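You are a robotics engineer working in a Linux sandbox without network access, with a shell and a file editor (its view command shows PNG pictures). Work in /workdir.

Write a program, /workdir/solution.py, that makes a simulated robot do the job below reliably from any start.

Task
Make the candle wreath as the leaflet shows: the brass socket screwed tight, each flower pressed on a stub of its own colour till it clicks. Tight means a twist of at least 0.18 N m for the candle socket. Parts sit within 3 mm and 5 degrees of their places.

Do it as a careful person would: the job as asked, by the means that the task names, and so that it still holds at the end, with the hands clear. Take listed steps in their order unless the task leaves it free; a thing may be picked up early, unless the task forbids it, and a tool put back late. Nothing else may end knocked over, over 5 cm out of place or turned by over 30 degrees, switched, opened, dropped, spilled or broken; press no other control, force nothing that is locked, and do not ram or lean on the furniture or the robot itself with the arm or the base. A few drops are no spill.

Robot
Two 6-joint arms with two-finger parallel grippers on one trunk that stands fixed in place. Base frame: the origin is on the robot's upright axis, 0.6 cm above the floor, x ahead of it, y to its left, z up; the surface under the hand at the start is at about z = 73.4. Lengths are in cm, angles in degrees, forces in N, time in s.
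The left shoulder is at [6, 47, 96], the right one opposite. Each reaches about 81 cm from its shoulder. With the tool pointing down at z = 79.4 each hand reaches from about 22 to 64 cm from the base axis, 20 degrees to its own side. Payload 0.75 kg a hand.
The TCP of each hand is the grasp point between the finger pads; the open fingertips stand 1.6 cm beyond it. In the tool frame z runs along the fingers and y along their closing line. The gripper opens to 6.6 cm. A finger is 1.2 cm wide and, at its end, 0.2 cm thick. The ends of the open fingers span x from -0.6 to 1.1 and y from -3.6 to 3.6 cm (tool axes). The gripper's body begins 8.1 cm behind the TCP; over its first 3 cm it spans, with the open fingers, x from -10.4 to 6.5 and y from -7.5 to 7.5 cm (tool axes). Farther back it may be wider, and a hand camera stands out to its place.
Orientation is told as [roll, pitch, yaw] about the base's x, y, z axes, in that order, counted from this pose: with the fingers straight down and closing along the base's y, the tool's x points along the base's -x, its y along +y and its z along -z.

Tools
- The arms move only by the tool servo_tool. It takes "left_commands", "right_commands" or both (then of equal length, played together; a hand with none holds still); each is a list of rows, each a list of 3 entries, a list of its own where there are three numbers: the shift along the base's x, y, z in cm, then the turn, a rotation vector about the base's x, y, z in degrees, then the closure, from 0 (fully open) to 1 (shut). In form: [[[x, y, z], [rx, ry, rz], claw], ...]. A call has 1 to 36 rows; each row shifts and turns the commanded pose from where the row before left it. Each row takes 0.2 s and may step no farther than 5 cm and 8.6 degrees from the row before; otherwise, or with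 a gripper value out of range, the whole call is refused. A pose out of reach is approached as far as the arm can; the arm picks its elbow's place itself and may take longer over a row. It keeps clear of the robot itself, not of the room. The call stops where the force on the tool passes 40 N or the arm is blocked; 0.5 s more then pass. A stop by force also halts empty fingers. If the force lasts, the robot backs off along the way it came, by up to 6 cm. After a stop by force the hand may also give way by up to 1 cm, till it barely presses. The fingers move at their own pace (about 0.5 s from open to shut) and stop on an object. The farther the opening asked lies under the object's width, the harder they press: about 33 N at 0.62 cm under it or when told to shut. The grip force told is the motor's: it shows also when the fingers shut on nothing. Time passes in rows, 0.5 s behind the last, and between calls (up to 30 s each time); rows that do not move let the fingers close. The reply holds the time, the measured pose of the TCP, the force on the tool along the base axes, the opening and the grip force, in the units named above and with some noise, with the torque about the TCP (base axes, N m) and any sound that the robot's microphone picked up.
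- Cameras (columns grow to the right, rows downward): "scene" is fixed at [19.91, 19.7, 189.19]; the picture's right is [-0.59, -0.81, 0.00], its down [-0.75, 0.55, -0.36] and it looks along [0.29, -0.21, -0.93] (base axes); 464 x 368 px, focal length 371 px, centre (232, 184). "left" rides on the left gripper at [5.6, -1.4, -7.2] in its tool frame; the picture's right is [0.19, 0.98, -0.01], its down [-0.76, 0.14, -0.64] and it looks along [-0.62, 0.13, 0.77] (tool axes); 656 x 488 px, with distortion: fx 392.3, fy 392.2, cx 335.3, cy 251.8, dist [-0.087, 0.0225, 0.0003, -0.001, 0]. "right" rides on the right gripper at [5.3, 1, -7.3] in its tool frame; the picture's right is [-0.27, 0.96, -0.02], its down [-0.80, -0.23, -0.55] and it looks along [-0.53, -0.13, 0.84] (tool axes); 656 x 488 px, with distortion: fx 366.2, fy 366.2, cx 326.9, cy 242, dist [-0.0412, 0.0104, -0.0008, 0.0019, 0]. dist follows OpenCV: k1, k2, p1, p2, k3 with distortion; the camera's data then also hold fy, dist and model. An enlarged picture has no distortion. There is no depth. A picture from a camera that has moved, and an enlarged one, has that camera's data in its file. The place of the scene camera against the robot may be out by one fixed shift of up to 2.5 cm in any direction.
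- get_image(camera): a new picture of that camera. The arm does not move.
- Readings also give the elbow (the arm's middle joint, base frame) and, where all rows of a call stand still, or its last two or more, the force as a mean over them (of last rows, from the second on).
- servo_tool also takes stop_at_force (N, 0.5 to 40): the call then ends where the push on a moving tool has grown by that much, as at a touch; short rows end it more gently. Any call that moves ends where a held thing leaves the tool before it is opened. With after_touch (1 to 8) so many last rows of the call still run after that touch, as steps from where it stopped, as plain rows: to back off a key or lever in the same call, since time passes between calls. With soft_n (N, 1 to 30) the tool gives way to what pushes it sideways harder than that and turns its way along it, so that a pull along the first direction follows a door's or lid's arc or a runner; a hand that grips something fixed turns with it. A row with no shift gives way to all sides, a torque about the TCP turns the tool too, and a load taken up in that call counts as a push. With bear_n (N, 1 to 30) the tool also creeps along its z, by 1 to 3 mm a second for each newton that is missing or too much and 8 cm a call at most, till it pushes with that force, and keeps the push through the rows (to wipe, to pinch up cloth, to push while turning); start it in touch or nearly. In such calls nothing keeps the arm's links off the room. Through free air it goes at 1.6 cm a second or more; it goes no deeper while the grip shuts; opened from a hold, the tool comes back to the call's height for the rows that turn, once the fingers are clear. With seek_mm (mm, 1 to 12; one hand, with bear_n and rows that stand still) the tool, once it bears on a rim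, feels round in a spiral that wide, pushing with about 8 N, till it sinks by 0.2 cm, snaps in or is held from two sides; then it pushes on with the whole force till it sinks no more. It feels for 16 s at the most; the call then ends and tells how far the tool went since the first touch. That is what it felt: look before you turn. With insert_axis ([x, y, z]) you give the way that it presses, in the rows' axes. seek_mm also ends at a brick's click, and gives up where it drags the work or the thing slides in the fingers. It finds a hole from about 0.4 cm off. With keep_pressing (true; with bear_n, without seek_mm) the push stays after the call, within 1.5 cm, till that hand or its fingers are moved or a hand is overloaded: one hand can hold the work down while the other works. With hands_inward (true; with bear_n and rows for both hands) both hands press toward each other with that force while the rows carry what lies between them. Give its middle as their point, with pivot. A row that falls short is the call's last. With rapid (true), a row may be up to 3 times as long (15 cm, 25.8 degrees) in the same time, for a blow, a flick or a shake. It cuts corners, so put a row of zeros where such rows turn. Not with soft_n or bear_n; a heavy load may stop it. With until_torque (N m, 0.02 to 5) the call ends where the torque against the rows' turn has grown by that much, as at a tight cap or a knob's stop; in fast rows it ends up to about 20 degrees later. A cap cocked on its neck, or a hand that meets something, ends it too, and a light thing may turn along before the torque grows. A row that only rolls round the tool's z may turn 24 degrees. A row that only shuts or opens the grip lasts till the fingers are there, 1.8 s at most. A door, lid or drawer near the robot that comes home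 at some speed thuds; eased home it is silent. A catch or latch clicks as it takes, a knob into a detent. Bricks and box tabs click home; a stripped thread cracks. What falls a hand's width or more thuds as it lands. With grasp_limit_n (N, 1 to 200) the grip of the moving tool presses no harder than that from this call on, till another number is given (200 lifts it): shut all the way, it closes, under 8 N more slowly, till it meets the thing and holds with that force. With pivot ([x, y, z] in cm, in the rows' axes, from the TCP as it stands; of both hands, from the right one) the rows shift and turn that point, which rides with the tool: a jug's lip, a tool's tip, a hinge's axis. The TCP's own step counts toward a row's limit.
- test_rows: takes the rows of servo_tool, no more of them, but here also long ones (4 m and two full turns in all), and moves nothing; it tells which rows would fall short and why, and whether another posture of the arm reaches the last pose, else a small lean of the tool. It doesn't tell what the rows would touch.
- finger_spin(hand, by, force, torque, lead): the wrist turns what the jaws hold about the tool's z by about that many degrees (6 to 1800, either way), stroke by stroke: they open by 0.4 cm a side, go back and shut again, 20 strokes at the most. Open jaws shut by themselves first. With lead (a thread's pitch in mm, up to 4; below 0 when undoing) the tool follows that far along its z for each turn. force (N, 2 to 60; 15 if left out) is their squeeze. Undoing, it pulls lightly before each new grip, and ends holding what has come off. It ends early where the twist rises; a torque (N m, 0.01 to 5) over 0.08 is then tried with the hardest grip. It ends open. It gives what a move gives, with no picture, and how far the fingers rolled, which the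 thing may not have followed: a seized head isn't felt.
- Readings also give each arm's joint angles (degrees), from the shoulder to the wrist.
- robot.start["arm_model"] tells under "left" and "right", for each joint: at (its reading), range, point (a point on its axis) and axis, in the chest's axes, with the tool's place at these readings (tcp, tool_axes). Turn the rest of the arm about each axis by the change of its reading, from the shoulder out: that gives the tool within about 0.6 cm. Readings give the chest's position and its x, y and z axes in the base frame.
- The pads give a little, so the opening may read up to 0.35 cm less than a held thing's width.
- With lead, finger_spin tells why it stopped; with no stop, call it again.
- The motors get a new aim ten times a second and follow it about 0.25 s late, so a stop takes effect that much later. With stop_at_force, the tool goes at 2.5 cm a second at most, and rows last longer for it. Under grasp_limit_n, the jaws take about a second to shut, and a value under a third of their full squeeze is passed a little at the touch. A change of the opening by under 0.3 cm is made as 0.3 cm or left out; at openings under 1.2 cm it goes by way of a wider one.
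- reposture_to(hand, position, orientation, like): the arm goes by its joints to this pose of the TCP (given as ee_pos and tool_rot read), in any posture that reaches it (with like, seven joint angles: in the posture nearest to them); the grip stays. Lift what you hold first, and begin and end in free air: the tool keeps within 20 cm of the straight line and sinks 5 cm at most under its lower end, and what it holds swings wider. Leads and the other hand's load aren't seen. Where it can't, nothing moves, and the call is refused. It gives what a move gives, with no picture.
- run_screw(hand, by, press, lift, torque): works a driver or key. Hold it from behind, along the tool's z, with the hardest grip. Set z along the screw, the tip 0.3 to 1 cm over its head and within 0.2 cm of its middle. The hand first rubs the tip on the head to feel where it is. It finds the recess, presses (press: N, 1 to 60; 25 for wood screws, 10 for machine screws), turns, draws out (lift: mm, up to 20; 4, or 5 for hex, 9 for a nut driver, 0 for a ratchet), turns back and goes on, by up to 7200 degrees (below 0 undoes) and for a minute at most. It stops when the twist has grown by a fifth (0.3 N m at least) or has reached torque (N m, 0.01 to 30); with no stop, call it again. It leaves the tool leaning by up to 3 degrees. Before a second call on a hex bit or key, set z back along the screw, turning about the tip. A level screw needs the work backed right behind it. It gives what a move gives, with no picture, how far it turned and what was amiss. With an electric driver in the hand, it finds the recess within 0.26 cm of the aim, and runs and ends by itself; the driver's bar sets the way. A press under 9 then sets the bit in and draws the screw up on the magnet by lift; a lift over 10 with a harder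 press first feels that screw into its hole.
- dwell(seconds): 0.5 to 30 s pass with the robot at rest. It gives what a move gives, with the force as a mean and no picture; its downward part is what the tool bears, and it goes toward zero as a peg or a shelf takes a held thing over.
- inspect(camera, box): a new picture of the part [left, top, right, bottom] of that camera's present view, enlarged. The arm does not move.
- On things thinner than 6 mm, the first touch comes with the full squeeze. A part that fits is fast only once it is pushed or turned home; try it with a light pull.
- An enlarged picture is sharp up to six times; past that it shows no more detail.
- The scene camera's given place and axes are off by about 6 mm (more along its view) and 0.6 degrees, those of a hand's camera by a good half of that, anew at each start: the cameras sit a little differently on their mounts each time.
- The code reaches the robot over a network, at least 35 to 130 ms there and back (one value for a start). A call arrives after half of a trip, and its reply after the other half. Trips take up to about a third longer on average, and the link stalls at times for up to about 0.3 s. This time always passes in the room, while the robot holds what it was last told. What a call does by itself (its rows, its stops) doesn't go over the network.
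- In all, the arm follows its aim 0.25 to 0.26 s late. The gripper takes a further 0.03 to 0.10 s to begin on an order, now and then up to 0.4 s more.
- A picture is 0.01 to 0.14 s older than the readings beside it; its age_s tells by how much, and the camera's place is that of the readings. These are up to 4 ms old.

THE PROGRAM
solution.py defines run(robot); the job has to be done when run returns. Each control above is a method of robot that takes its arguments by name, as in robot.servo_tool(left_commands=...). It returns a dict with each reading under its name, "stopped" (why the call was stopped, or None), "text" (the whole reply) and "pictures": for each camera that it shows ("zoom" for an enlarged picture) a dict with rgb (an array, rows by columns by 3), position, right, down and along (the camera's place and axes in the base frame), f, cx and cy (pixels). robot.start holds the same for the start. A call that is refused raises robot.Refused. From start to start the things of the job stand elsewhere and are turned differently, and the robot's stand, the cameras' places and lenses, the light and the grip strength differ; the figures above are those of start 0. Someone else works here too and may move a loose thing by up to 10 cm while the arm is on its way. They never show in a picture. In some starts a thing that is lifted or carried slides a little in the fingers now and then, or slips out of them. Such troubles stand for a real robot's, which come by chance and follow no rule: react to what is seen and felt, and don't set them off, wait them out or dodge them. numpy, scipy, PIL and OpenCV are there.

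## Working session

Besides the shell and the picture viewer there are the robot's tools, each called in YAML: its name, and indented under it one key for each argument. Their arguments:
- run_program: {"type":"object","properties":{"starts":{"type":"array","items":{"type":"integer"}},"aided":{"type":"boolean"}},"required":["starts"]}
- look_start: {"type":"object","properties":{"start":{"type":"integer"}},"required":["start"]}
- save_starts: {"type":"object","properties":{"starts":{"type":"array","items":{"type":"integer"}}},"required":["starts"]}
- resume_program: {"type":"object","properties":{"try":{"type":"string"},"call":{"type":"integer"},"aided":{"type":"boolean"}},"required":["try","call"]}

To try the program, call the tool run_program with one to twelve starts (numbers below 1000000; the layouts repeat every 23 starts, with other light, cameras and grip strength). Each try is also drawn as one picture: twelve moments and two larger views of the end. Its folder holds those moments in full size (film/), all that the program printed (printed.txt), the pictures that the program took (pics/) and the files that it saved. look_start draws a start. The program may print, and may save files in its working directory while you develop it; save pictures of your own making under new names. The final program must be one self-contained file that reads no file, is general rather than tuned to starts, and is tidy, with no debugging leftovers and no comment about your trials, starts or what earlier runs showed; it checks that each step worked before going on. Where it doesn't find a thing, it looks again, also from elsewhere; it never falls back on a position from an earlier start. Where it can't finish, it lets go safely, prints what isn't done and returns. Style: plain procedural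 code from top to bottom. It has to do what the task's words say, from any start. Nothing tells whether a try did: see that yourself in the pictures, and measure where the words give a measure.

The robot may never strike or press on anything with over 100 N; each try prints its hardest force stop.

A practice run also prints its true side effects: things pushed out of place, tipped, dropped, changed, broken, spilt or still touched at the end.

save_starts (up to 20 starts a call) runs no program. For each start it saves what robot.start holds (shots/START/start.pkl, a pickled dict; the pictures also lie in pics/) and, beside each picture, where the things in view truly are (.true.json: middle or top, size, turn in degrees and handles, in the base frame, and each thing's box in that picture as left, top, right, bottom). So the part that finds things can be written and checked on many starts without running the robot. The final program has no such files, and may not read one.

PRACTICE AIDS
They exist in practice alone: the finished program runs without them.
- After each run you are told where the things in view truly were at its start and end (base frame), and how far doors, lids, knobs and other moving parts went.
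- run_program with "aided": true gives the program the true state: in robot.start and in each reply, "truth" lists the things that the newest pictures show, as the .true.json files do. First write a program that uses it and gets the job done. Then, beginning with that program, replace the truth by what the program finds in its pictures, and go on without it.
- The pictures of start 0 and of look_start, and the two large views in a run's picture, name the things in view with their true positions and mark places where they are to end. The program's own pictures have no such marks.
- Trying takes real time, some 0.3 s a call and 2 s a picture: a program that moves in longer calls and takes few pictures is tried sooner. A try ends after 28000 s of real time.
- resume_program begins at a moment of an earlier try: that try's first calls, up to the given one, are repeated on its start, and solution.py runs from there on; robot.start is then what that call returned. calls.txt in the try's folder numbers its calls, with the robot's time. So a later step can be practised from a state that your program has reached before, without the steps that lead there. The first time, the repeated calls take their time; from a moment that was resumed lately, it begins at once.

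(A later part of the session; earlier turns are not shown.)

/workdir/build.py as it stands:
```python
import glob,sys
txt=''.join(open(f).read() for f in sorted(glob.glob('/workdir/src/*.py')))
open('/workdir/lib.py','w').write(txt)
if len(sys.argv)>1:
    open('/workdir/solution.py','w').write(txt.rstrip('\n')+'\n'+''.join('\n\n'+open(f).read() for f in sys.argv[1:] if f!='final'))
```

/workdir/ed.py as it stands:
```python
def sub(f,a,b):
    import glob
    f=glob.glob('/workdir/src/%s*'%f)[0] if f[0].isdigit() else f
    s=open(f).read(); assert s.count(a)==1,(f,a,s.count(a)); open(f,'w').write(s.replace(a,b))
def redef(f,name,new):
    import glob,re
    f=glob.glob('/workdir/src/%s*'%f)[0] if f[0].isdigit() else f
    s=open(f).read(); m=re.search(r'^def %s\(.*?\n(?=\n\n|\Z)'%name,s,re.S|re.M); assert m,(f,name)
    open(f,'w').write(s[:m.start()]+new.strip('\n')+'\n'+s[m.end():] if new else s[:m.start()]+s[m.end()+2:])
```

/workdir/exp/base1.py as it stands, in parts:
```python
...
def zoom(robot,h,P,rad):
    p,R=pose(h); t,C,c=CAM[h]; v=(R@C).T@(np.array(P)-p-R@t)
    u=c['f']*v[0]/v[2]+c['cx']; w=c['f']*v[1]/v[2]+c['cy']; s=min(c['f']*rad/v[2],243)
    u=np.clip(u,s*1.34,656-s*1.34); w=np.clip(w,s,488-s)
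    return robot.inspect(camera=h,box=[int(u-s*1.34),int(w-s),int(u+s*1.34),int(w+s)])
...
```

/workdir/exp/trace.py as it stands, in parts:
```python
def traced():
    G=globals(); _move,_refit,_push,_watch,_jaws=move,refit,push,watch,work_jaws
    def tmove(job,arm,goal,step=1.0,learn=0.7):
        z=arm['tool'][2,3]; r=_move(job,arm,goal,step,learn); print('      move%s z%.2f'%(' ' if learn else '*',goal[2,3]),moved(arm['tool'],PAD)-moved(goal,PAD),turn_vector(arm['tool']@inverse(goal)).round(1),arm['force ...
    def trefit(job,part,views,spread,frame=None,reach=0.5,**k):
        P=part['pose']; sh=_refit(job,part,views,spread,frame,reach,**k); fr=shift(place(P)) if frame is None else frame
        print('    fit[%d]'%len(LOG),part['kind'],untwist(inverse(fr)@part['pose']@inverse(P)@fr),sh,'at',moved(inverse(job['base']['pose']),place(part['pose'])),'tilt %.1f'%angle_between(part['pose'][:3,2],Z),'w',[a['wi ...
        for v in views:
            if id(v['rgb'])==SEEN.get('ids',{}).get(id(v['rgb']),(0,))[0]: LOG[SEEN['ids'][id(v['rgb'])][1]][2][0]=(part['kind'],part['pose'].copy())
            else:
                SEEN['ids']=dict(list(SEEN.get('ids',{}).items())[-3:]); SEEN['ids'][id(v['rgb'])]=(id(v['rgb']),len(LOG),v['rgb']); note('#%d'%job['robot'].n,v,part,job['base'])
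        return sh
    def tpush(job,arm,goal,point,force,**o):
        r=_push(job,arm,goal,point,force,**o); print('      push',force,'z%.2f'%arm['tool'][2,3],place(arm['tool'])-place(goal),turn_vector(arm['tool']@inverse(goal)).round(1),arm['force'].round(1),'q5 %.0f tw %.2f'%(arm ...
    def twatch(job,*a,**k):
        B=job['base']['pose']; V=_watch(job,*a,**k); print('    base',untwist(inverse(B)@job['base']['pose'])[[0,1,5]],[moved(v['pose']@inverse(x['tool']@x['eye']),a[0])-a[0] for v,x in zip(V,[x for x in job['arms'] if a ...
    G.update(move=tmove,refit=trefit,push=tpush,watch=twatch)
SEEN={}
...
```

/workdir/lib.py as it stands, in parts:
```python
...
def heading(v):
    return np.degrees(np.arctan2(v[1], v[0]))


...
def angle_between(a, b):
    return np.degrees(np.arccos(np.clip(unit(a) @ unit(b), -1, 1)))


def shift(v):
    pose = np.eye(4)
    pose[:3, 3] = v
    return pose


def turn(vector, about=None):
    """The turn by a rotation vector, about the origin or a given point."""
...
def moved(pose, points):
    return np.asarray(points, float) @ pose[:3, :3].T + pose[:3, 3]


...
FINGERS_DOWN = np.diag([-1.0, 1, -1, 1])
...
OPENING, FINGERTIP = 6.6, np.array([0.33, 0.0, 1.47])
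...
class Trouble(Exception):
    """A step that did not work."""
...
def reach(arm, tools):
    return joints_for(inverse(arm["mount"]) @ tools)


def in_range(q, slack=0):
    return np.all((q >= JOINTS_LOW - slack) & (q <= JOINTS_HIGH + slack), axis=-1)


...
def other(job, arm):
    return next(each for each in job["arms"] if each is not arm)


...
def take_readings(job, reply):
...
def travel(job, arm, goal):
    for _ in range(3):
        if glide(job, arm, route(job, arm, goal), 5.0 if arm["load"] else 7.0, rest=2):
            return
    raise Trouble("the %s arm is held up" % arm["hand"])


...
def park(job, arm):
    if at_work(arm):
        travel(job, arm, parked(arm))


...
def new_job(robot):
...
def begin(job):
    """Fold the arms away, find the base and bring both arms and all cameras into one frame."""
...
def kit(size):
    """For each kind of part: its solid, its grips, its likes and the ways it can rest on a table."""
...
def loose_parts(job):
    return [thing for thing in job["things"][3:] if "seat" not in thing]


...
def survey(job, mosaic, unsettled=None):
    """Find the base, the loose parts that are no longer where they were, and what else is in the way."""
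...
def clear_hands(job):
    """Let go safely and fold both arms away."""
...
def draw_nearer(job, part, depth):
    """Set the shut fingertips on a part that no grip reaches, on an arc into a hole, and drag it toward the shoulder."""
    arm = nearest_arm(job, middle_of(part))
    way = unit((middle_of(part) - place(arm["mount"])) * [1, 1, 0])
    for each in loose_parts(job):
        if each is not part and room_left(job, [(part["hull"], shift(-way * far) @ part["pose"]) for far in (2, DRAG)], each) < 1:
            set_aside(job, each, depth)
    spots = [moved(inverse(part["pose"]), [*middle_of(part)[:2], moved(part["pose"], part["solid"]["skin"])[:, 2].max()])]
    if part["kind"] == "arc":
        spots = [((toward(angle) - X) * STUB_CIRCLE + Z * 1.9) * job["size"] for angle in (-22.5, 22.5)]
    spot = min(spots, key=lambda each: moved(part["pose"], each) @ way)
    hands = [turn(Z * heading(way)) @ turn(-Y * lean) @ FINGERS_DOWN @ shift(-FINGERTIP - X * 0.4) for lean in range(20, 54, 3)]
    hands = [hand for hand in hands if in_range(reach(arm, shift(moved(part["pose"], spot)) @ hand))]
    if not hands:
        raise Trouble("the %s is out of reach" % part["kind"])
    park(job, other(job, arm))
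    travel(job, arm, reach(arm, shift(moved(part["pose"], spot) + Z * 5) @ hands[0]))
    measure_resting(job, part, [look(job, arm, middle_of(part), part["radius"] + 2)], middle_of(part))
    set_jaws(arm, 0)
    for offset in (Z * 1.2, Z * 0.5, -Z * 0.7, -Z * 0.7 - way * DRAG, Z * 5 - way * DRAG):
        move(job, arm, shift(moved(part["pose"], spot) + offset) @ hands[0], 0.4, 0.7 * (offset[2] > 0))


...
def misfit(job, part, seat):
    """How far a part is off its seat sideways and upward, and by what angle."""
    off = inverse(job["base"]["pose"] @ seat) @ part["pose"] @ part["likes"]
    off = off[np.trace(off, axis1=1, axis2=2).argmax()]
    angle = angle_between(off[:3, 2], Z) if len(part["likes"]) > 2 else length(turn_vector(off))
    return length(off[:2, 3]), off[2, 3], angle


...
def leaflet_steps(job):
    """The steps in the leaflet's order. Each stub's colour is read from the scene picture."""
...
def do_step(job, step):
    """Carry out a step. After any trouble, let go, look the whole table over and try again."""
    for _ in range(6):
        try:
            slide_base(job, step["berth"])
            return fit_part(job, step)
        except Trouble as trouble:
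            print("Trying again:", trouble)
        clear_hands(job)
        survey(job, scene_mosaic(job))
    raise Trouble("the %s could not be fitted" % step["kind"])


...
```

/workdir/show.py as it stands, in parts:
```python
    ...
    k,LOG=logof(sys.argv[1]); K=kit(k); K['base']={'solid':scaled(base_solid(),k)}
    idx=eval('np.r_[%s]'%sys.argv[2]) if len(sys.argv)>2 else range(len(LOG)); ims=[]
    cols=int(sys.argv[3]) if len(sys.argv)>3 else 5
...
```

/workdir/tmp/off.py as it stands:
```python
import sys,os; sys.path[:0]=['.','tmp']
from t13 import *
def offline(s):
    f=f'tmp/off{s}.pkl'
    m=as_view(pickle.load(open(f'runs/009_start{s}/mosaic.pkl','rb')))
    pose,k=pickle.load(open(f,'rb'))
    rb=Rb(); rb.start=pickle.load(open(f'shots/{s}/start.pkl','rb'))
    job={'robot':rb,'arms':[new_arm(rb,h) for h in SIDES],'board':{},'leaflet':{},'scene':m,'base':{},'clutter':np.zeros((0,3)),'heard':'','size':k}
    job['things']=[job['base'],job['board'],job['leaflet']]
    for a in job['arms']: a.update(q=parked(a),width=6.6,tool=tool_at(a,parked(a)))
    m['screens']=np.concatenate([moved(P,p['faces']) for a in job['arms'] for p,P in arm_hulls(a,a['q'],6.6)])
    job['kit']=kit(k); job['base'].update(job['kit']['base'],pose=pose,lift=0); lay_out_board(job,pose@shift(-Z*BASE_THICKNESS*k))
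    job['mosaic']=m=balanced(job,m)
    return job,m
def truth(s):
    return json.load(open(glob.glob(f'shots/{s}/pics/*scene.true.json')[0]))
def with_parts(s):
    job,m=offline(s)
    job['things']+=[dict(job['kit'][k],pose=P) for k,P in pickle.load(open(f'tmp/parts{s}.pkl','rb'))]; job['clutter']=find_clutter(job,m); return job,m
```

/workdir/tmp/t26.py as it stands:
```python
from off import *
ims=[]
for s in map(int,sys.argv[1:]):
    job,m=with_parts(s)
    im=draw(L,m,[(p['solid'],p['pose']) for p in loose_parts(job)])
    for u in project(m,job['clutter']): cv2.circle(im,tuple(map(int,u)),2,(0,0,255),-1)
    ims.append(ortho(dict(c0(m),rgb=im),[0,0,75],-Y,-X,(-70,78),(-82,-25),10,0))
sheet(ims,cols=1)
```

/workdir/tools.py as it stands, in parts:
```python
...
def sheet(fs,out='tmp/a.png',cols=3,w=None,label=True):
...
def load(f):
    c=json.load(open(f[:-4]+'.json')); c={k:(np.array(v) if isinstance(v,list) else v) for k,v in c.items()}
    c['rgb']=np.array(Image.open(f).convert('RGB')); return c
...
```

```bash
cd /workdir && python3 - <<'E'
from ed import *
sub('70','''    spot = min(spots, key=lambda each: moved(part["pose"], each) @ way)
    hands = [turn(Z * heading(way)) @ turn(-Y * lean) @ FINGERS_DOWN @ shift(-FINGERTIP - X * 0.4) for lean in range(20, 54, 3)]
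    hands = [hand for hand in hands if in_range(reach(arm, shift(moved(part["pose"], spot)) @ hand))]
    if not hands:
        raise Trouble("the %s is out of reach" % part["kind"])
    park(job, other(job, arm))
    travel(job, arm, reach(arm, shift(moved(part["pose"], spot) + Z * 5) @ hands[0]))
''','''    spot = min(spots, key=lambda each: moved(part["pose"], each) @ way)
    hands = [turn(Z * heading(way)) @ turn(-Y * lean) @ FINGERS_DOWN @ shift(-FINGERTIP - X * 0.4) for lean in range(20, 51, 3)]
    hand = next((each for each in hands if in_range(reach(arm, shift(moved(part["pose"], spot) + way) @ each))), hands[-1])
    park(job, other(job, arm))
    travel(job, arm, reach(arm, shift(moved(part["pose"], spot) + Z * 5 - way * 2) @ hand))
''')
sub('70','offset) @ hands[0], 0.4','offset) @ hand, 0.4')
E
cat > exp/dev.py <<'E'
import pickle,time,os,traceback,builtins
np.set_printoptions(precision=2,suppress=True,linewidth=200)
LOG=[]; T0=time.time(); TRACE=open('trace.txt','w',buffering=1)
def tr(*a): builtins.print(*a,file=TRACE)
def print(*a): builtins.print(*a); tr(*a)
class Counted:
    def __init__(s,r,n=0): s.r=r; s.n=n; s.start=r.start; s.Refused=r.Refused
    def __getattr__(s,k):
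        def f(**a):
            if time.time()-T0>LIMIT: raise KeyboardInterrupt
            s.n+=1; r=getattr(s.r,k)(**a)
            for l in r['text'].split('\n'):
                if (k not in('inspect','get_image') or l.startswith('heard')) and not l.startswith(('t:','left_','right_','chest','left joints','right joints','truth')): tr('      #%d'%s.n,l[:200])
            return r
        return f
def checkpoint(job,name):
    pickle.dump((dict(job,robot=None),job['robot'].n),open(name+'.pkl','wb')); tr('CHECKPOINT',name,job['robot'].n,'t',job['reply']['t'])
def restore(robot,path):
    job,n=pickle.load(open(path,'rb')); job['robot']=Counted(robot,n)
    if 'left_ee_pos' in robot.start: take_readings(job,robot.start)
    job['kit']=kit(job['size'])
    for p in job['things'][3:]: p.update(job['kit'][p['kind']],pose=p['pose'])
    return job
def note(label,view,*things):
    LOG.append((label,dict(view,rgb=cv2.imencode('.jpg',view['rgb'],[1,96])[1]),[(t['kind'],t['pose'].copy()) for t in things]))
def dump(job): pickle.dump((job['size'],LOG),open('log.pkl','wb'))
LIMIT=20000
def dev_run(robot,path=None,count=99,tries=3):
    job=restore(robot,path) if path else new_job(Counted(robot))
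    try:
        if not path:
            survey(job,begin(job)); job['steps']=leaflet_steps(job)
            print('size %.3f found %d'%(job['size'],len(loose_parts(job))),'calls',job['robot'].n,'%.0fs cpu %.0f'%(time.time()-T0,time.process_time()))
        steps=job['steps']; globals()['ATTEMPTS']=tries; out=[]
        while steps and count:
            count-=1; checkpoint(job,'s%d'%(17-len(steps))); n=job['robot'].n; st=steps[0]; tr('STEP',st['kind'])
            try:
                do_step(job,st); tr('RESULT',st['kind'],np.array(misfit(job,st['part'],st['seat']))); out.append('%s%d'%(st['kind'][:2],job['robot'].n-n))
            except Trouble as e: print('FAILED',17-len(steps),e)
            steps.pop(0)
        checkpoint(job,'s%d'%(17-len(steps))); clear_hands(job); print(' '.join(out))
    except BaseException: print(traceback.format_exc()[-700:])
    finally: dump(job); print('calls',job['robot'].n,'%.0fs cpu %.0f'%(time.time()-T0,time.process_time()))
E
python3 - <<'E'
s=open('/workdir/exp/trace.py').read().replace('print(','tr(')
s=s.replace("    G.update(","""    def named(name):
        f=G[name]
        def g(job,*a,**k):
            tr('  #%d %s'%(job['robot'].n,name),*[x.get('hand') or x.get('kind') or '%s wide %.1f'%(x['arm']['hand'],x['wide']) for x in a if isinstance(x,dict) and 'rgb' not in x]); r=f(job,*a,**k)
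            if name in('grasp','bring_over','take_post'): arm=a[1]['arm'] if name=='grasp' else a[0]; tr('    q',arm['q'].round(0),'lean %.0f w %.2f'%(angle_between(arm['tool'][:3,2],-Z),arm['width']),r)
            return r
        G[name]=g
    for name in 'grasp put_down bring_over take_post enter press_home screw_down check draw_nearer survey unload set_aside open_hand'.split(): named(name)
    G.update(""")
open('/workdir/exp/trace.py','w').write(s)
E
cat > exp/full.py <<'E'
LIMIT=3600
def run(robot): dev_run(robot,tries=2)
E
python3 - <<'E'
import sys; sys.path.insert(0,'/workdir')
from ed import *
sub('90','for _ in range(6):','for _ in range(ATTEMPTS):')
sub('90','''the job

''','''the job

ATTEMPTS = 6

''')
E
python3 build.py exp/dev.py exp/trace.py exp/full.py
```

```text
(no output)
```

run_program:
  starts: [4,10]

```text
start 4: the program ran to its end; ended at 1676 s after 1178 calls; force stops 3, the hardest at 50 N; side effects: none; picture: runs/024_start4/film.png
truly, at the start (base frame, cm): leafy arc middle [47.9, 34.1, 75.9], turned 180.0 degrees; leafy arc middle [61.9, 8.6, 77.0], turned -124.0 degrees; leafy arc middle [60.9, -29.9, 77.0], turned -91.0 degrees; leafy arc middle [66.8, -43.9, 77.0], turned 141.0 degrees; brass drip ring middle [45.8, 14.6, 76.5], turned -29.0 degrees; battery candle middle [36.4, -42.0, 78.6], turned 36.0 degrees; clear chimney middle [45.2, -44.4, 80.9], turned 90.0 degrees; purple bow middle [61.0, 34.3, 77.1], turned -79.0 degrees; pink silk flower middle [41.7, -31.9, 77.4], turned 80.0 degrees; yellow silk flower middle [36.5, -4.7, 76.4], turned -54.0 degrees; pink silk flower middle [38.8, 25.8, 76.4], turned 0.0 degrees; yellow silk flower middle [50.8, -32.1, 77.4], turned 115.0 degrees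; pink silk flower middle [71.4, 30.2, 76.4], turned -136.0 degrees; yellow silk flower middle [49.2, -55.5, 76.4], turned 63.0 degrees; pink silk flower middle [69.7, 19.0, 76.4], turned -22.0 degrees; yellow silk flower middle [49.6, 8.6, 77.4], turned -30.0 degrees
truly, at the end (base frame, cm): leafy arc middle [49.0, -6.6, 78.5], turned 42.0 degrees; leafy arc middle [48.6, -16.1, 78.5], turned 132.0 degrees; leafy arc middle [58.5, -7.1, 78.5], turned -47.0 degrees; leafy arc middle [58.1, -16.6, 78.5], turned -138.0 degrees; brass drip ring middle [53.5, -11.6, 78.0], turned -62.0 degrees; battery candle middle [31.0, 0.4, 78.6], turned 138.0 degrees; clear chimney middle [28.1, 12.4, 79.8], turned -168.0 degrees; purple bow middle [61.0, 34.3, 77.1], turned -79.0 degrees; pink silk flower middle [60.7, -9.0, 81.1], turned 152.0 degrees; yellow silk flower middle [60.4, -14.8, 81.1], turned -55.0 degrees; pink silk flower middle [51.1, -4.5, 81.1], turned 42.0 degrees; yellow silk flower middle [50.8, -32.1, 77.4], turned 115.0 degrees; pink silk flower middle [71.4, 30.2, 76.4], turned -136.0 degrees; yellow silk flower middle [49.2, -55.5, 76.4], turned 63.0 degrees; pink silk flower middle [46.5, -14.1, 81.1], turned -88.0 degrees; yellow silk flower middle [49.6, 8.7, 77.4], turned -30.0 degrees
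size 0.944 found 17 calls 65 152s cpu 72
Trying again: the socket is not where it was
Trying again: the base is not where it was
FAILED 1 the socket could not be fitted
Trying again: the base is not where it was
Trying again: the base is not where it was
FAILED 7 the pink flower could not be fitted
Trying again: the pink flower is not where it was
Trying again: the yellow flower sits askew
Trying again: the base is not where it was
FAILED 10 the right arm is held up
Trying again: the yellow flower is not where it was
FAILED 11 the yellow flower is not seen in the fingers
Trying again: the yellow flower is not where it was
FAILED 12 the yellow flower is not seen in the fingers
Trying again: the yellow flower is not where it was
FAILED 13 the yellow flower is not seen in the fingers
Trying again: the yellow flower is not where it was
FAILED 14 the yellow flower is not seen in the fingers
Trying again: the base is not where it was
Trying again: the base is not where it was
FAILED 15 the candle could not be fitted
Trying again: the base is not where it was
Trying again: the base is not where it was
FAILED 16 the chimney could not be fitted
ri72 ar40 ar88 ar57 ar92 pi33 pi30 pi56
calls 1178 2416s cpu 226

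start 10: the program ran to its end; ended at 1463 s after 1069 calls; force stops 0; side effects: none; picture: runs/024_start10/film.png
truly, at the start (base frame, cm): leafy arc middle [69.0, 51.9, 75.7], turned -171.0 degrees; leafy arc middle [65.1, 28.8, 76.0], turned -70.0 degrees; leafy arc middle [65.5, -10.7, 76.0], turned 123.0 degrees; leafy arc middle [67.7, -33.9, 76.0], turned -127.0 degrees; brass drip ring middle [50.3, 42.9, 75.6], turned -161.0 degrees; battery candle middle [40.8, -11.7, 77.8], turned -93.0 degrees; clear chimney middle [35.4, -22.7, 76.3], turned 91.0 degrees; purple bow middle [38.7, 30.6, 76.2], turned 51.0 degrees; pink silk flower middle [49.2, -25.4, 76.5], turned 153.0 degrees; yellow silk flower middle [57.0, 23.5, 76.5], turned 11.0 degrees; pink silk flower middle [36.9, 43.6, 75.5], turned -119.0 degrees; yellow silk flower middle [51.9, -38.8, 75.5], turned 26.0 degrees; pink silk flower middle [39.4, 22.9, 75.5], turned 54.0 degrees; yellow silk flower middle [42.0, -27.5, 75.5], turned -108.0 degrees; pink silk flower middle [72.3, 40.8, 75.5], turned 151.0 degrees; yellow silk flower middle [57.6, -25.5, 76.5], turned 78.0 degrees
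truly, at the end (base frame, cm): leafy arc middle [43.5, 16.3, 77.6], turned 46.0 degrees; leafy arc middle [53.2, 16.5, 77.6], turned -44.0 degrees; leafy arc middle [65.5, -10.7, 76.0], turned 123.0 degrees; leafy arc middle [53.4, 6.8, 77.6], turned -135.0 degrees; brass drip ring middle [48.4, 11.5, 77.2], turned 113.0 degrees; battery candle middle [40.8, -11.7, 77.8], turned -93.0 degrees; clear chimney middle [35.4, -22.7, 76.3], turned 91.0 degrees; purple bow middle [38.7, 30.6, 76.2], turned 51.0 degrees; pink silk flower middle [49.2, -25.4, 76.5], turned 153.0 degrees; yellow silk flower middle [57.0, 23.5, 76.5], turned 11.0 degrees; pink silk flower middle [36.9, 43.6, 75.5], turned -119.0 degrees; yellow silk flower middle [51.9, -38.8, 75.5], turned 26.0 degrees; pink silk flower middle [39.4, 22.9, 75.5], turned 54.0 degrees; yellow silk flower middle [42.0, -27.5, 75.5], turned -108.0 degrees; pink silk flower middle [72.3, 40.8, 75.5], turned 151.0 degrees; yellow silk flower middle [57.6, -25.5, 76.5], turned 78.0 degrees
size 0.966 found 17 calls 67 163s cpu 84
Trying again: the fingers have missed the base
Trying again: the fingers have missed the base
FAILED 5 the arc could not be fitted
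Trying again: the fingers have missed the base
Trying again: the fingers have missed the base
FAILED 6 the pink flower could not be fitted
Trying again: the fingers have missed the base
Trying again: the fingers have missed the base
FAILED 7 the pink flower could not be fitted
Trying again: the fingers have missed the base
Trying again: the fingers have missed the base
FAILED 8 the pink flower could not be fitted
Trying again: the fingers have missed the base
Trying again: the fingers have missed the base
FAILED 9 the pink flower could not be fitted
Trying again: the fingers have missed the base
Trying again: the fingers have missed the base
FAILED 10 the yellow flower could not be fitted
Trying again: the fingers have missed the base
Trying again: the fingers have missed the base
FAILED 11 the yellow flower could not be fitted
Trying again: the fingers have missed the base
Trying again: the fingers have missed the base
FAILED 12 the yellow flower could not be fitted
Trying again: the fingers have missed the base
Trying again: the fingers have missed the base
FAILED 13 the yellow flower could not be fitted
Trying again: the fingers have missed the base
Trying again: the fingers have missed the base
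FAILED 14 the bow could not be fitted
Trying again: the fingers have missed the base
Trying again: the fingers have missed the base
FAILED 15 the candle could not be fitted
Trying again: the fingers have missed the base
Trying again: the fingers have missed the base
FAILED 16 the chimney could not be fitted
ri49 so128 ar49 ar52 ar51
calls 1069 2184s cpu 416
```

```bash
cd /workdir && cat > tv.sh <<'E'
#!/bin/bash
# tv.sh RUN STEP [all]: trace of one step
awk -v a="CHECKPOINT s$2 " -v b="CHECKPOINT s$(($2+1)) " 'index($0,b)==1{f=0} index($0,a)==1{f=1} f' /workdir/runs/$1/trace.txt | if [ -z "$3" ]; then grep -v "^      move"; else cat; fi | tr -s ' ' | sed 's/\[ /[/g; s/ \]/]/g; s/\([[ -]\)0\.\([0-9]\)/\1.\2/g; s/ w \[\]//'
E
chmod +x tv.sh; grep -h RESULT runs/024_start*/trace.txt; ./tv.sh 024_start4 0 | head -60; ./tv.sh 024_start4 1
```

```text
RESULT ring [0.03 0.02 0.57]
RESULT socket [ 0.03 -0.07  0.25]
RESULT arc [0.03 0.08 0.5 ]
RESULT arc [0.08 0.08 1.06]
RESULT arc [0.01 0.1  0.8 ]
RESULT ring [ 0.04 -0.01  1.46]
RESULT arc [0.13 0.08 0.44]
RESULT arc [0.06 0.07 0.32]
RESULT arc [0.03 0.09 0.65]
RESULT arc [0.04 0.06 1.39]
RESULT pink flower [ 0.1  -0.01  1.26]
RESULT pink flower [0.04 0.03 0.76]
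RESULT pink flower [0.03 0.04 0.41]
CHECKPOINT s0 65 t 109.2
STEP ring
 #65 grasp base right wide 5.0
 fit[1] base [.06 0. .12 .03 .06 -.03] [.81] at [0. -0. 0.] tilt .1
 fit[2] base [.01 0. .02 -.02 .09 .02] [.8 .81] at [0. 0. 0.] tilt .1
 q [44. 45. 73. 0. 63. 45.] lean 0 w 2.96 True
 #75 open_hand right
 base [.1 .11 .64] [array([.03, -.01, -.1])]
 #79 grasp ring left wide 6.6
 fit[3] ring [.05 -.05 .03 -.02 .08 0.] [.89] at [-3.58 27.23 -1.43] tilt .1
 fit[4] ring [0. .02 .06 .04 .54 -0.] [.79 .81] at [-3.58 27.25 -1.36] tilt .6
 q [-39. 46. 73. -1. 61. 7.] lean 1 w 5.32 True
 fit[5] ring [-.07 .01 -.05 -.13 .04 0.] [.8] at [-3.67 27.33 1.18] tilt 1.0 w [5.32]
 fit[6] ring [-0. -0. -0. -.04 -.01 0.] [.81] at [-3.67 27.33 1.18] tilt 1.0 w [5.32]
 #90 put_down left
 #90 bring_over left
 q [-64. 43. 75. -1. 61. -4.] lean 1 w 5.32 None
 fit[6] ring [0. 0. .01 .41 -.33 0.] [.79] at [-21.63 13.67 .61] tilt .6 w [5.32]
 fit[7] ring [-0. 0. 0. -0. -.01 0.] [.79] at [-21.63 13.67 .61] tilt .6 w [5.32]
 #97 open_hand left
 #100 grasp ring right wide 6.6
 fit[7] ring [0. .11 -.12 -.06 .21 -0.] [.89] at [-21.65 14. -2.49] tilt .5
 fit[8] ring [-.03 -.01 .06 -.08 .02 0.] [.83 .83] at [-21.67 13.99 -2.43] tilt .5
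 q [65. 50. 69. 0. 62. 5.] lean 1 w 5.32 True
 fit[9] ring [-.06 -.01 -.09 .3 -.25 0.] [.84] at [-21.63 13.93 .33] tilt .6 w [5.32]
 fit[10] ring [0. -0. -0. -.04 -.03 -0.] [.84] at [-21.63 13.93 .33] tilt .5 w [5.32]
 #111 bring_over right
 q [38. 49. 57. 0. 74. -7.] lean 0 w 5.32 None
 #112 take_post left ring
 q [-59. 27. 88. 10. 32. -3.] lean 34 w 6.61 None
 base [-.07 -.02 -.05] [array([.04, -.04, -.04]), array([-.05, -.05, -.14])]
 fit[10] ring [.08 .01 .12 -.26 -.09 -0.] [.75 .82] at [.19 -.24 3.51] tilt .6 w [5.32]
 fit[12] ring [0. 0. -0. .01 0. 0.] [.76 .82] at [.19 -.24 3.51] tilt .6 w [5.32]
 #115 enter right ring
 base [-.01 .02 .02] [array([.03, -.03, -.03]), array([-.06, -.04, -.12])]
 fit[12] ring [0. .01 -.01 -.1 -.02 -0.] [.77 .82] at [.08 .05 .95] tilt .1 w [5.28]
 fit[14] ring [0. 0. -0. .02 .01 0.] [.77 .82] at [.08 .05 .95] tilt .1 w [5.28]
 #125 press_home right ring
 push 4 z79.09 [.11 .06 -.04] [.3 -.3 -.4] [2.8 1.7 9.8] q5 -7 tw -.02
 base [.03 .01 -0.] [array([.03, -.03, -.02]), array([-.13, -.08, -.14])]
 fit[14] ring [.1 .02 -.02 -.91 .72 -.01] [.44 .77] at [-0. 0. .01] tilt 1.0 w [5.28]
 fit[16] ring [-0. 0. .01 .12 -.2 0.] [.42 .78] at [0. .01 .01] tilt .8 w [5.28]
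 #132 open_hand right
 #135 check ring
 base [0. 0. .03] [array([.05, -.04, -.05]), array([-.05, -.04, -.14])]
 fit[16] ring [.03 .02 -.01 .07 1.46 -0.] [.62 .8] at [.03 .02 -.01] tilt 1.5
RESULT ring [.04 -.01 1.46]
CHECKPOINT s1 137 t 240.6
STEP socket
 #137 grasp socket left wide 4.9
 fit[18] socket [.06 -.07 -.05 .1 .01 -1.55] [.86] at [8. 28.06 -1.5] tilt .1
 fit[19] socket [.01 .01 .06 -.01 -.1 -.31] [.65 .8] at [8.02 28.07 -1.44] tilt .1
 q [-32. 59. 44. 0. 69. -3.] lean 8 w 2.89 True
 fit[20] socket [-.05 .02 -.06 -.02 .01 -.52] [.85] at [7.81 28.19 .79] tilt .6 w [2.89]
 fit[21] socket [-0. 0. 0. 0. -.01 -.07] [.85] at [7.81 28.19 .79] tilt .6 w [2.89]
 #148 put_down left
 #148 bring_over left
 q [-63. 35. 85. 0. 51. -2.] lean 8 w 2.89 None
 fit[21] socket [-0. -.01 .01 -.09 .03 .25] [.85] at [-20.66 14.54 1.04] tilt .4 w [2.89]
 fit[22] socket [0. -0. -0. .01 -.01 .07] [.85] at [-20.66 14.54 1.04] tilt .4 w [2.89]
 #154 open_hand left
 #157 grasp socket right wide 4.9
 fit[22] socket [-.01 .04 -.09 -.26 .19 -.05] [.83] at [-20.64 15.02 -2.52] tilt .2
 fit[23] socket [0. 0. -.01 -.08 .1 -.03] [.84 .05] at [-20.65 15.01 -2.53] tilt .4
Trying again: the socket is not where it was
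 #178 survey
 fit[24] base [-.02 .01 -0. -0. 0. 0.] [.8] at [-0. 0. 0.] tilt .0
 #178 grasp socket left wide 4.9
 fit[25] socket [.11 .01 -.06 -.11 .28 1.71] [.89] at [-28.33 16.96 -2.5] tilt .3
 fit[26] socket [0. -0. .05 -.01 -0. .15] [.85 .84] at [-28.33 16.96 -2.45] tilt .3
 q [-67. 37. 91. -9. 55. -61.] lean 8 w 2.89 True
 fit[27] socket [-.04 .02 -.02 -.19 -.01 .26] [.8] at [-28.45 17.11 .34] tilt .5 w [2.89]
 fit[28] socket [-0. 0. 0. -.01 .01 -.02] [.8] at [-28.45 17.11 .34] tilt .5 w [2.89]
 #188 put_down left
 #188 bring_over left
 q [-62. 46. 66. -1. 75. -3.] lean 8 w 2.89 None
 fit[28] socket [.01 -.01 -0. .07 -.14 .01] [.81] at [-20.46 15.15 .37] tilt .3 w [2.89]
 fit[29] socket [-0. 0. 0. -0. 0. 0.] [.82] at [-20.46 15.15 .37] tilt .3 w [2.89]
 #194 open_hand left
 #197 grasp socket right wide 4.9
 fit[29] socket [.03 .04 -.06 -.19 .11 -.06] [.85] at [-20.6 15.03 -2.49] tilt .2
 fit[30] socket [0. .01 .05 .17 -.08 -.04] [.75 .76] at [-20.59 15.04 -2.43] tilt .1
 q [65. 50. 65. 0. 65. 5.] lean 0 w 2.89 True
 fit[31] socket [-.04 -.01 .02 .15 .1 .17] [.77] at [-20.64 14.71 -.09] tilt .7 w [2.89]
 fit[32] socket [0. 0. 0. -0. -.02 .1] [.77] at [-20.64 14.71 -.09] tilt .6 w [2.89]
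 #208 bring_over right
 q [38. 48. 58. 0. 74. 8.] lean 1 w 2.89 None
 #209 take_post left socket
 q [-56. 23. 93. 17. 29. 32.] lean 37 w 4.86 None
 base [.05 -.02 .11] [array([.03, -.02, -.03]), array([-.02, -.03, -.11])]
 fit[32] socket [.08 -0. .04 .28 -.3 .6] [.78 .71] at [.23 -.05 3.52] tilt .8 w [2.89]
 fit[34] socket [0. 0. 0. -0. -0. .08] [.78 .71] at [.23 -.05 3.52] tilt .8 w [2.89]
 #212 enter right socket
 base [-.01 0. -.03] [array([.03, -.03, -.02]), array([-.05, -.05, -.13])]
 fit[34] socket [.03 -0. .02 .07 -.01 -.15] [.69 .7] at [0. .01 1.02] tilt .1 w [2.89]
 fit[36] socket [-0. -0. 0. 0. 0. -.02] [.69 .7] at [0. .01 1.02] tilt .1 w [2.89]
 #220 screw_down right socket
 push 6 z81.17 [-.12 -.11 -.39] [-.2 .1 .1] [-.4 .4 5.1] q5 7 tw -.01
 push 6 z81.15 [.01 .11 -.02] [-.1 0. .3] [3.2 3. 11.9] q5 97 tw .06
 push 6 z81.14 [.01 .02 -.01] [-.2 -0. .2] [.9 .4 10.2] q5 115 tw .03
 #224 open_hand right
 base [-.07 -.08 .02] [array([0. , -.03, -.15])]
 fit[36] socket [-0. -.06 .31 -.08 -.32 2.78] [.66] at [-0. -.06 .52] tilt .3
 push 6 z81.04 [-.02 0. -.02] [-.1 -.3 0.] [-1.5 -1.8 8.5] q5 -150 tw .00
 push 6 z81.01 [-.04 .04 -.02] [-.3 0. .1] [-1. -.4 8.4] q5 -60 tw .01
 push 6 z80.96 [.04 .04 -.06] [-.2 .4 .3] [1. .8 11.3] q5 29 tw .09
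 push 6 z80.93 [.07 -.02 -.03] [.2 .2 .5] [1.8 1.5 11.6] q5 114 tw .10
 #234 open_hand right
Trying again: the base is not where it was
 #237 open_hand right
 #256 survey
 fit[37] base [-.07 .03 -0. -0. 0. .2] [.81] at [0. 0. 0.] tilt .0
FAILED 1 the socket could not be fitted
```

```bash
cd /workdir && ls runs/024_start4/pics | grep png | awk -F_ '$1>220 && $1<240' | tr '\n' ' '; ./tv.sh 024_start4 7 | tail -32; ./tv.sh 024_start4 15 | head -40
```

```text
227_zoom.png 229_zoom.png 236_zoom.png 239_zoom.png  #627 bring_over right
 q [60. 41. 79. 11. 39. -22.] lean 23 w 3.57 None
 fit[134] pink flower [.04 -.04 -.19 -.59 -.07 .25] [.54] at [-16.75 16.68 .76] tilt .6 w [3.57]
 fit[135] pink flower [0. -0. -.01 -.04 -.05 .02] [.54] at [-16.75 16.68 .76] tilt .6 w [3.57]
 #634 open_hand right
 #653 survey
 fit[135] base [-.08 -.07 -0. -0. 0. .74] [.82] at [0. 0. -0.] tilt .0
 #653 grasp pink flower right wide 5.6
 fit[136] pink flower [-.11 .02 .02 .06 -0. 0.] [.41] at [-16.46 17.41 -2.28] tilt .6
 fit[137] pink flower [.02 -0. .01 -.19 -.12 -0.] [.39 .47] at [-16.43 17.4 -2.27] tilt .5
 q [65. 45. 79. -14. 36. 30.] lean 23 w 2.62 True
 fit[138] pink flower [-.09 0. .13 -.02 -.41 .01] [.53] at [-16.22 17.56 .4] tilt 1.1 w [2.62]
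 fit[139] pink flower [-0. 0. 0. .01 .03 -0.] [.54] at [-16.22 17.56 .4] tilt 1.1 w [2.62]
 #663 bring_over right
 q [32. 29. 89. -9. 41. 23.] lean 23 w 2.62 None
 #664 take_post left pink flower
 q [-35. 66. 43. -85. 59. -7.] lean 76 w 6.61 None
 base [.1 .07 -.26] [array([-.03, .02, -.12]), array([.05, .04, -.06])]
 fit[139] pink flower [-.03 .04 .09 .19 1.29 -.08] [.31 .47] at [3.08 -6.94 5.9] tilt .8 w [2.62]
 fit[141] pink flower [-0. 0. 0. -.01 .06 .01] [.3 .47] at [3.08 -6.94 5.9] tilt .9 w [2.62]
 #667 enter right pink flower
Trying again: the base is not where it was
 #677 unload right
 #677 put_down right
 #677 bring_over right
 q [58. 42. 78. 19. 42. -45.] lean 23 w 3.57 None
 fit[141] pink flower [.08 -.04 -.17 -.37 -1.36 .16] [.54] at [-17.03 16.91 .66] tilt 1.3 w [3.57]
 fit[142] pink flower [0. -0. 0. -.01 -0. 0.] [.54] at [-17.03 16.91 .66] tilt 1.3 w [3.57]
 #685 open_hand right
 #704 survey
 fit[142] base [-.07 -.06 -0. -0. 0. .41] [.82] at [0. 0. 0.] tilt .0
FAILED 7 the pink flower could not be fitted
CHECKPOINT s15 878 t 1200.3
STEP candle
 #878 grasp base right wide 5.0
 #879 stops so far: 3, the hardest at 50 N
 fit[185] base [.03 -.51 .05 .31 -.26 2.61] [.72] at [0. 0. -0.] tilt .4 w [4.98]
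 #881 stops so far: 3, the hardest at 50 N
 fit[186] base [.02 .03 .02 -.07 -.25 -.09] [.62 .68] at [0. -0. 0.] tilt .2 w [4.98]
 #883 stops so far: 3, the hardest at 50 N
 #884 stops so far: 3, the hardest at 50 N
 #885 stops so far: 3, the hardest at 50 N
 #886 stops so far: 3, the hardest at 50 N
 q [44. 35. 91. 1. 54. 37.] lean 0 w 2.96 True
 #887 stops so far: 3, the hardest at 50 N
 #888 stops so far: 3, the hardest at 50 N
 #888 open_hand right
 #889 stops so far: 3, the hardest at 50 N
 #890 stops so far: 3, the hardest at 50 N
 #891 stops so far: 3, the hardest at 50 N
 base [.32 -.12 -.91] [array([.03, -.01, -.07])]
 #892 grasp candle right wide 4.1
 #893 stops so far: 3, the hardest at 50 N
 fit[187] candle [.01 .06 .08 -.01 .02 0.] [.89] at [-15.84 -31.19 -2.35] tilt .0
 #895 stops so far: 3, the hardest at 50 N
 fit[188] candle [0. .07 .11 .2 -.32 0.] [.59 .75] at [-15.82 -31.1 -2.24] tilt .4
 #897 stops so far: 3, the hardest at 50 N
 #898 stops so far: 3, the hardest at 50 N
 #899 stops so far: 3, the hardest at 50 N
 #900 stops so far: 3, the hardest at 50 N
 q [12. 11. 134. -11. 32. 67.] lean 7 w 1.94 True
 #901 stops so far: 3, the hardest at 50 N
 fit[189] candle [-.07 0. .11 -.11 -.05 .01] [.81] at [-15.71 -31.26 .7] tilt .7 w [1.94]
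 fit[190] candle [-0. -0. 0. -0. .01 0.] [.81] at [-15.71 -31.26 .7] tilt .7 w [1.94]
 #902 bring_over right
 #903 stops so far: 3, the hardest at 50 N
 q [36. 50. 47. 1. 76. -6.] lean 7 w 1.94 None
 #903 take_post left candle
 #904 stops so far: 3, the hardest at 50 N
 q [-41. 46. 50. -24. 58. 61.] lean 34 w 6.57 None
 base [-.11 .02 .16] [array([.07, .16, .08]), array([-.18, -.06, -.05])]
 fit[190] candle [-.11 .01 .41 .72 1.31 -.09] [.57 .39] at [-.22 .05 4.64] tilt 2.0 w [1.94]
```

```bash
cd /workdir && sed -i 's/| if \[ -z/| grep -v "stops so far" | if [ -z/; s/; s\/ w/; s\/array(\/\/g; s\/ w/' tv.sh && sed -i "s/'right joints','truth')/'right joints','truth','stops so far')/" exp/dev.py && grep -B2 "base is not" runs/024_start4/trace.txt | grep -v "stops so" | cut -c1-100; grep -A1 "base is not" runs/024_start4/trace.txt | grep "#"; grep -n inspect runs/024_start4/calls.txt | sed -n '60,64p'; ls runs/024_start4/pics | grep png | awk -F_ '($1>620 && $1<632) || ($1>672 && $1<682) || ($1>905 && $1<925)' | tr '\n' ' '
```

```text
      push 6 z80.93 [ 0.07 -0.02 -0.03] [0.2 0.2 0.5] [ 1.8  1.5 11.6] q5 114 tw 0.10
  #234 open_hand right
Trying again: the base is not where it was
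--
      move* z83.70 [0.07 0.05 0.1 ] [-0.2 -0.2 -0.1] [ 0.7 -0.2  2.6]
      move* z83.40 [0.06 0.04 0.15] [ 0.1 -0.1 -0.2] [-0.3  0.   2.2]
Trying again: the base is not where it was
--
      move* z83.84 [-0.09 -0.01  0.01] [-0.  0.  0.] [ 0.2 -1.1  1.7]
      move* z83.54 [0.   0.05 0.28] [ 0.2 -0.2  0.1] [-4.5 -1.9  3.8]
Trying again: the base is not where it was
--
  #850 take_post left yellow flower
    q [-46.  44.  65. -24.  31.  48.] lean 44 w 6.57 None
Trying again: the base is not where it was
--
      move* z86.36 [0.1  0.15 0.47] [ 0.5 -0.6  0.2] [0.7 0.5 2.2]
Trying again: the base is not where it was
--
      move  z87.49 [0.11 0.08 0.  ] [-0.  -0.1 -0. ] [12.1  9.4 -0.7]
Trying again: the base is not where it was
--
      move  z87.14 [-0.01  0.14  0.04] [-0.4 -0.   0.1] [1.8 1.1 1.9]
Trying again: the base is not where it was
--
      move  z84.61 [ 0.05 -0.01  0.47] [ 0.3 -0.1 -0.1] [0.9 0.4 2. ]
Trying again: the base is not where it was
  #237 open_hand right
  #627 unload right
  #677 unload right
  #854 unload right
      #914 stops so far: 3, the hardest at 50 N
      #992 stops so far: 3, the hardest at 50 N
      #1060 stops so far: 3, the hardest at 50 N
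      #1128 stops so far: 3, the hardest at 50 N
137:137 240.9 s inspect
140:140 250.0 s inspect
142:142 252.0 s inspect
148:148 258.9 s inspect
150:150 262.6 s inspect
622_zoom.png 624_zoom.png 675_zoom.png 910_zoom.png 912_zoom.png 914_zoom.png 916_zoom.png 920_zoom.png 923_zoom.png 
```

```bash
cd /workdir/runs/024_start4/pics && ls | grep png | awk -F_ '($1>664 && $1<690) || ($1>985 && $1<996)|| ($1>1052 && $1<1064)' | tr '\n' ' '; cd /workdir; P=runs/024_start4/pics; python3 tools.py 3 520 $P/236_zoom.png $P/622_zoom.png $P/624_zoom.png $P/675_zoom.png $P/914_zoom.png $P/916_zoom.png
```

```text
1058_zoom.png 1059_zoom.png 1060_zoom.png 1061_zoom.png 1062_zoom.png 1063_zoom.png 671_zoom.png 672_zoom.png 675_zoom.png 685_zoom.png 686_zoom.png 687_zoom.png 688_zoom.png 689_zoom.png 986_zoom.png 987_zoom.png 988_zoom.png 989_zoom.png 990_zoom.png 991_zoom.png 992_zoom.png 993_zoom.png 995_zoom.png 
```

View /workdir/tmp/a.png

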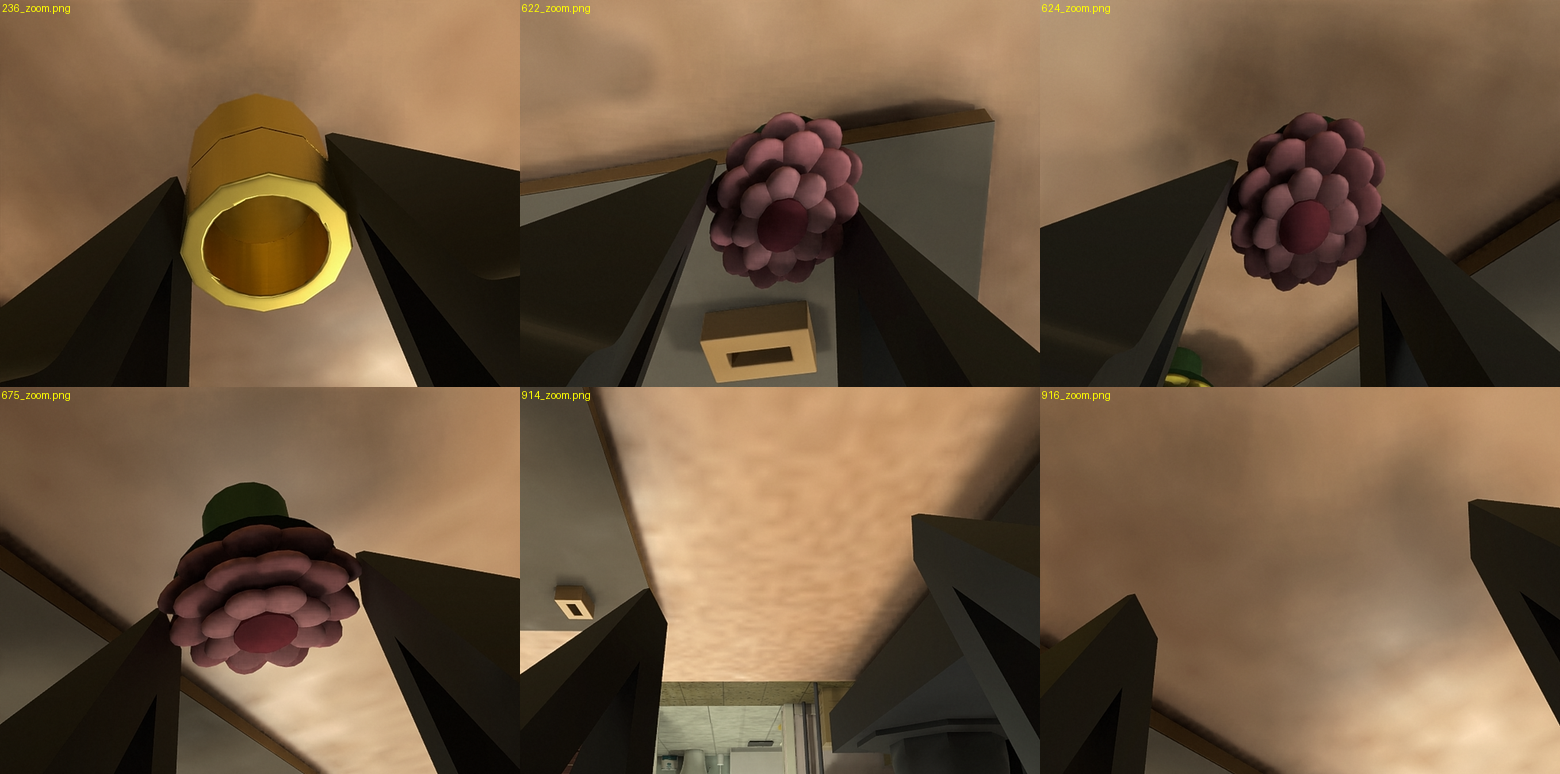

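```bash
cd /workdir && cat > pic.py <<'E'
# pic.py RUN cols call... : pictures by call number
import sys,glob,os
from tools import *
run=sys.argv[1]
calls=[int(l.split()[0]) for l in open(f'runs/{run}/calls.txt') if 'inspect' in l]
fs=sorted(glob.glob(f'runs/{run}/pics/*zoom.png'),key=lambda f:int(os.path.basename(f).split('_')[0]))
if len(calls)!=len(fs): print('calls',len(calls),'files',len(fs))
m=dict(zip(calls[::-1],fs[::-1])); want=[c for c in eval('np.r_[%s]'%','.join(sys.argv[3:])) if c in m]; ims=[]
for c in want:
    im=np.array(Image.open(m[c]).convert('RGB')); im=np.ascontiguousarray(im[::-1,::-1]) if im.shape[1]>600 else im; cv2.putText(im,str(c),(20,40),0,1.2,(255,255,255),2); ims.append(im)
cols=int(sys.argv[2]); sheet(ims,cols=cols,w=min(656,1560//cols),label=False)
E
python3 pic.py 024_start4 4 237 626:628 676:678 853:855 912:914 990:992 1059
```

```text
(no output)
```

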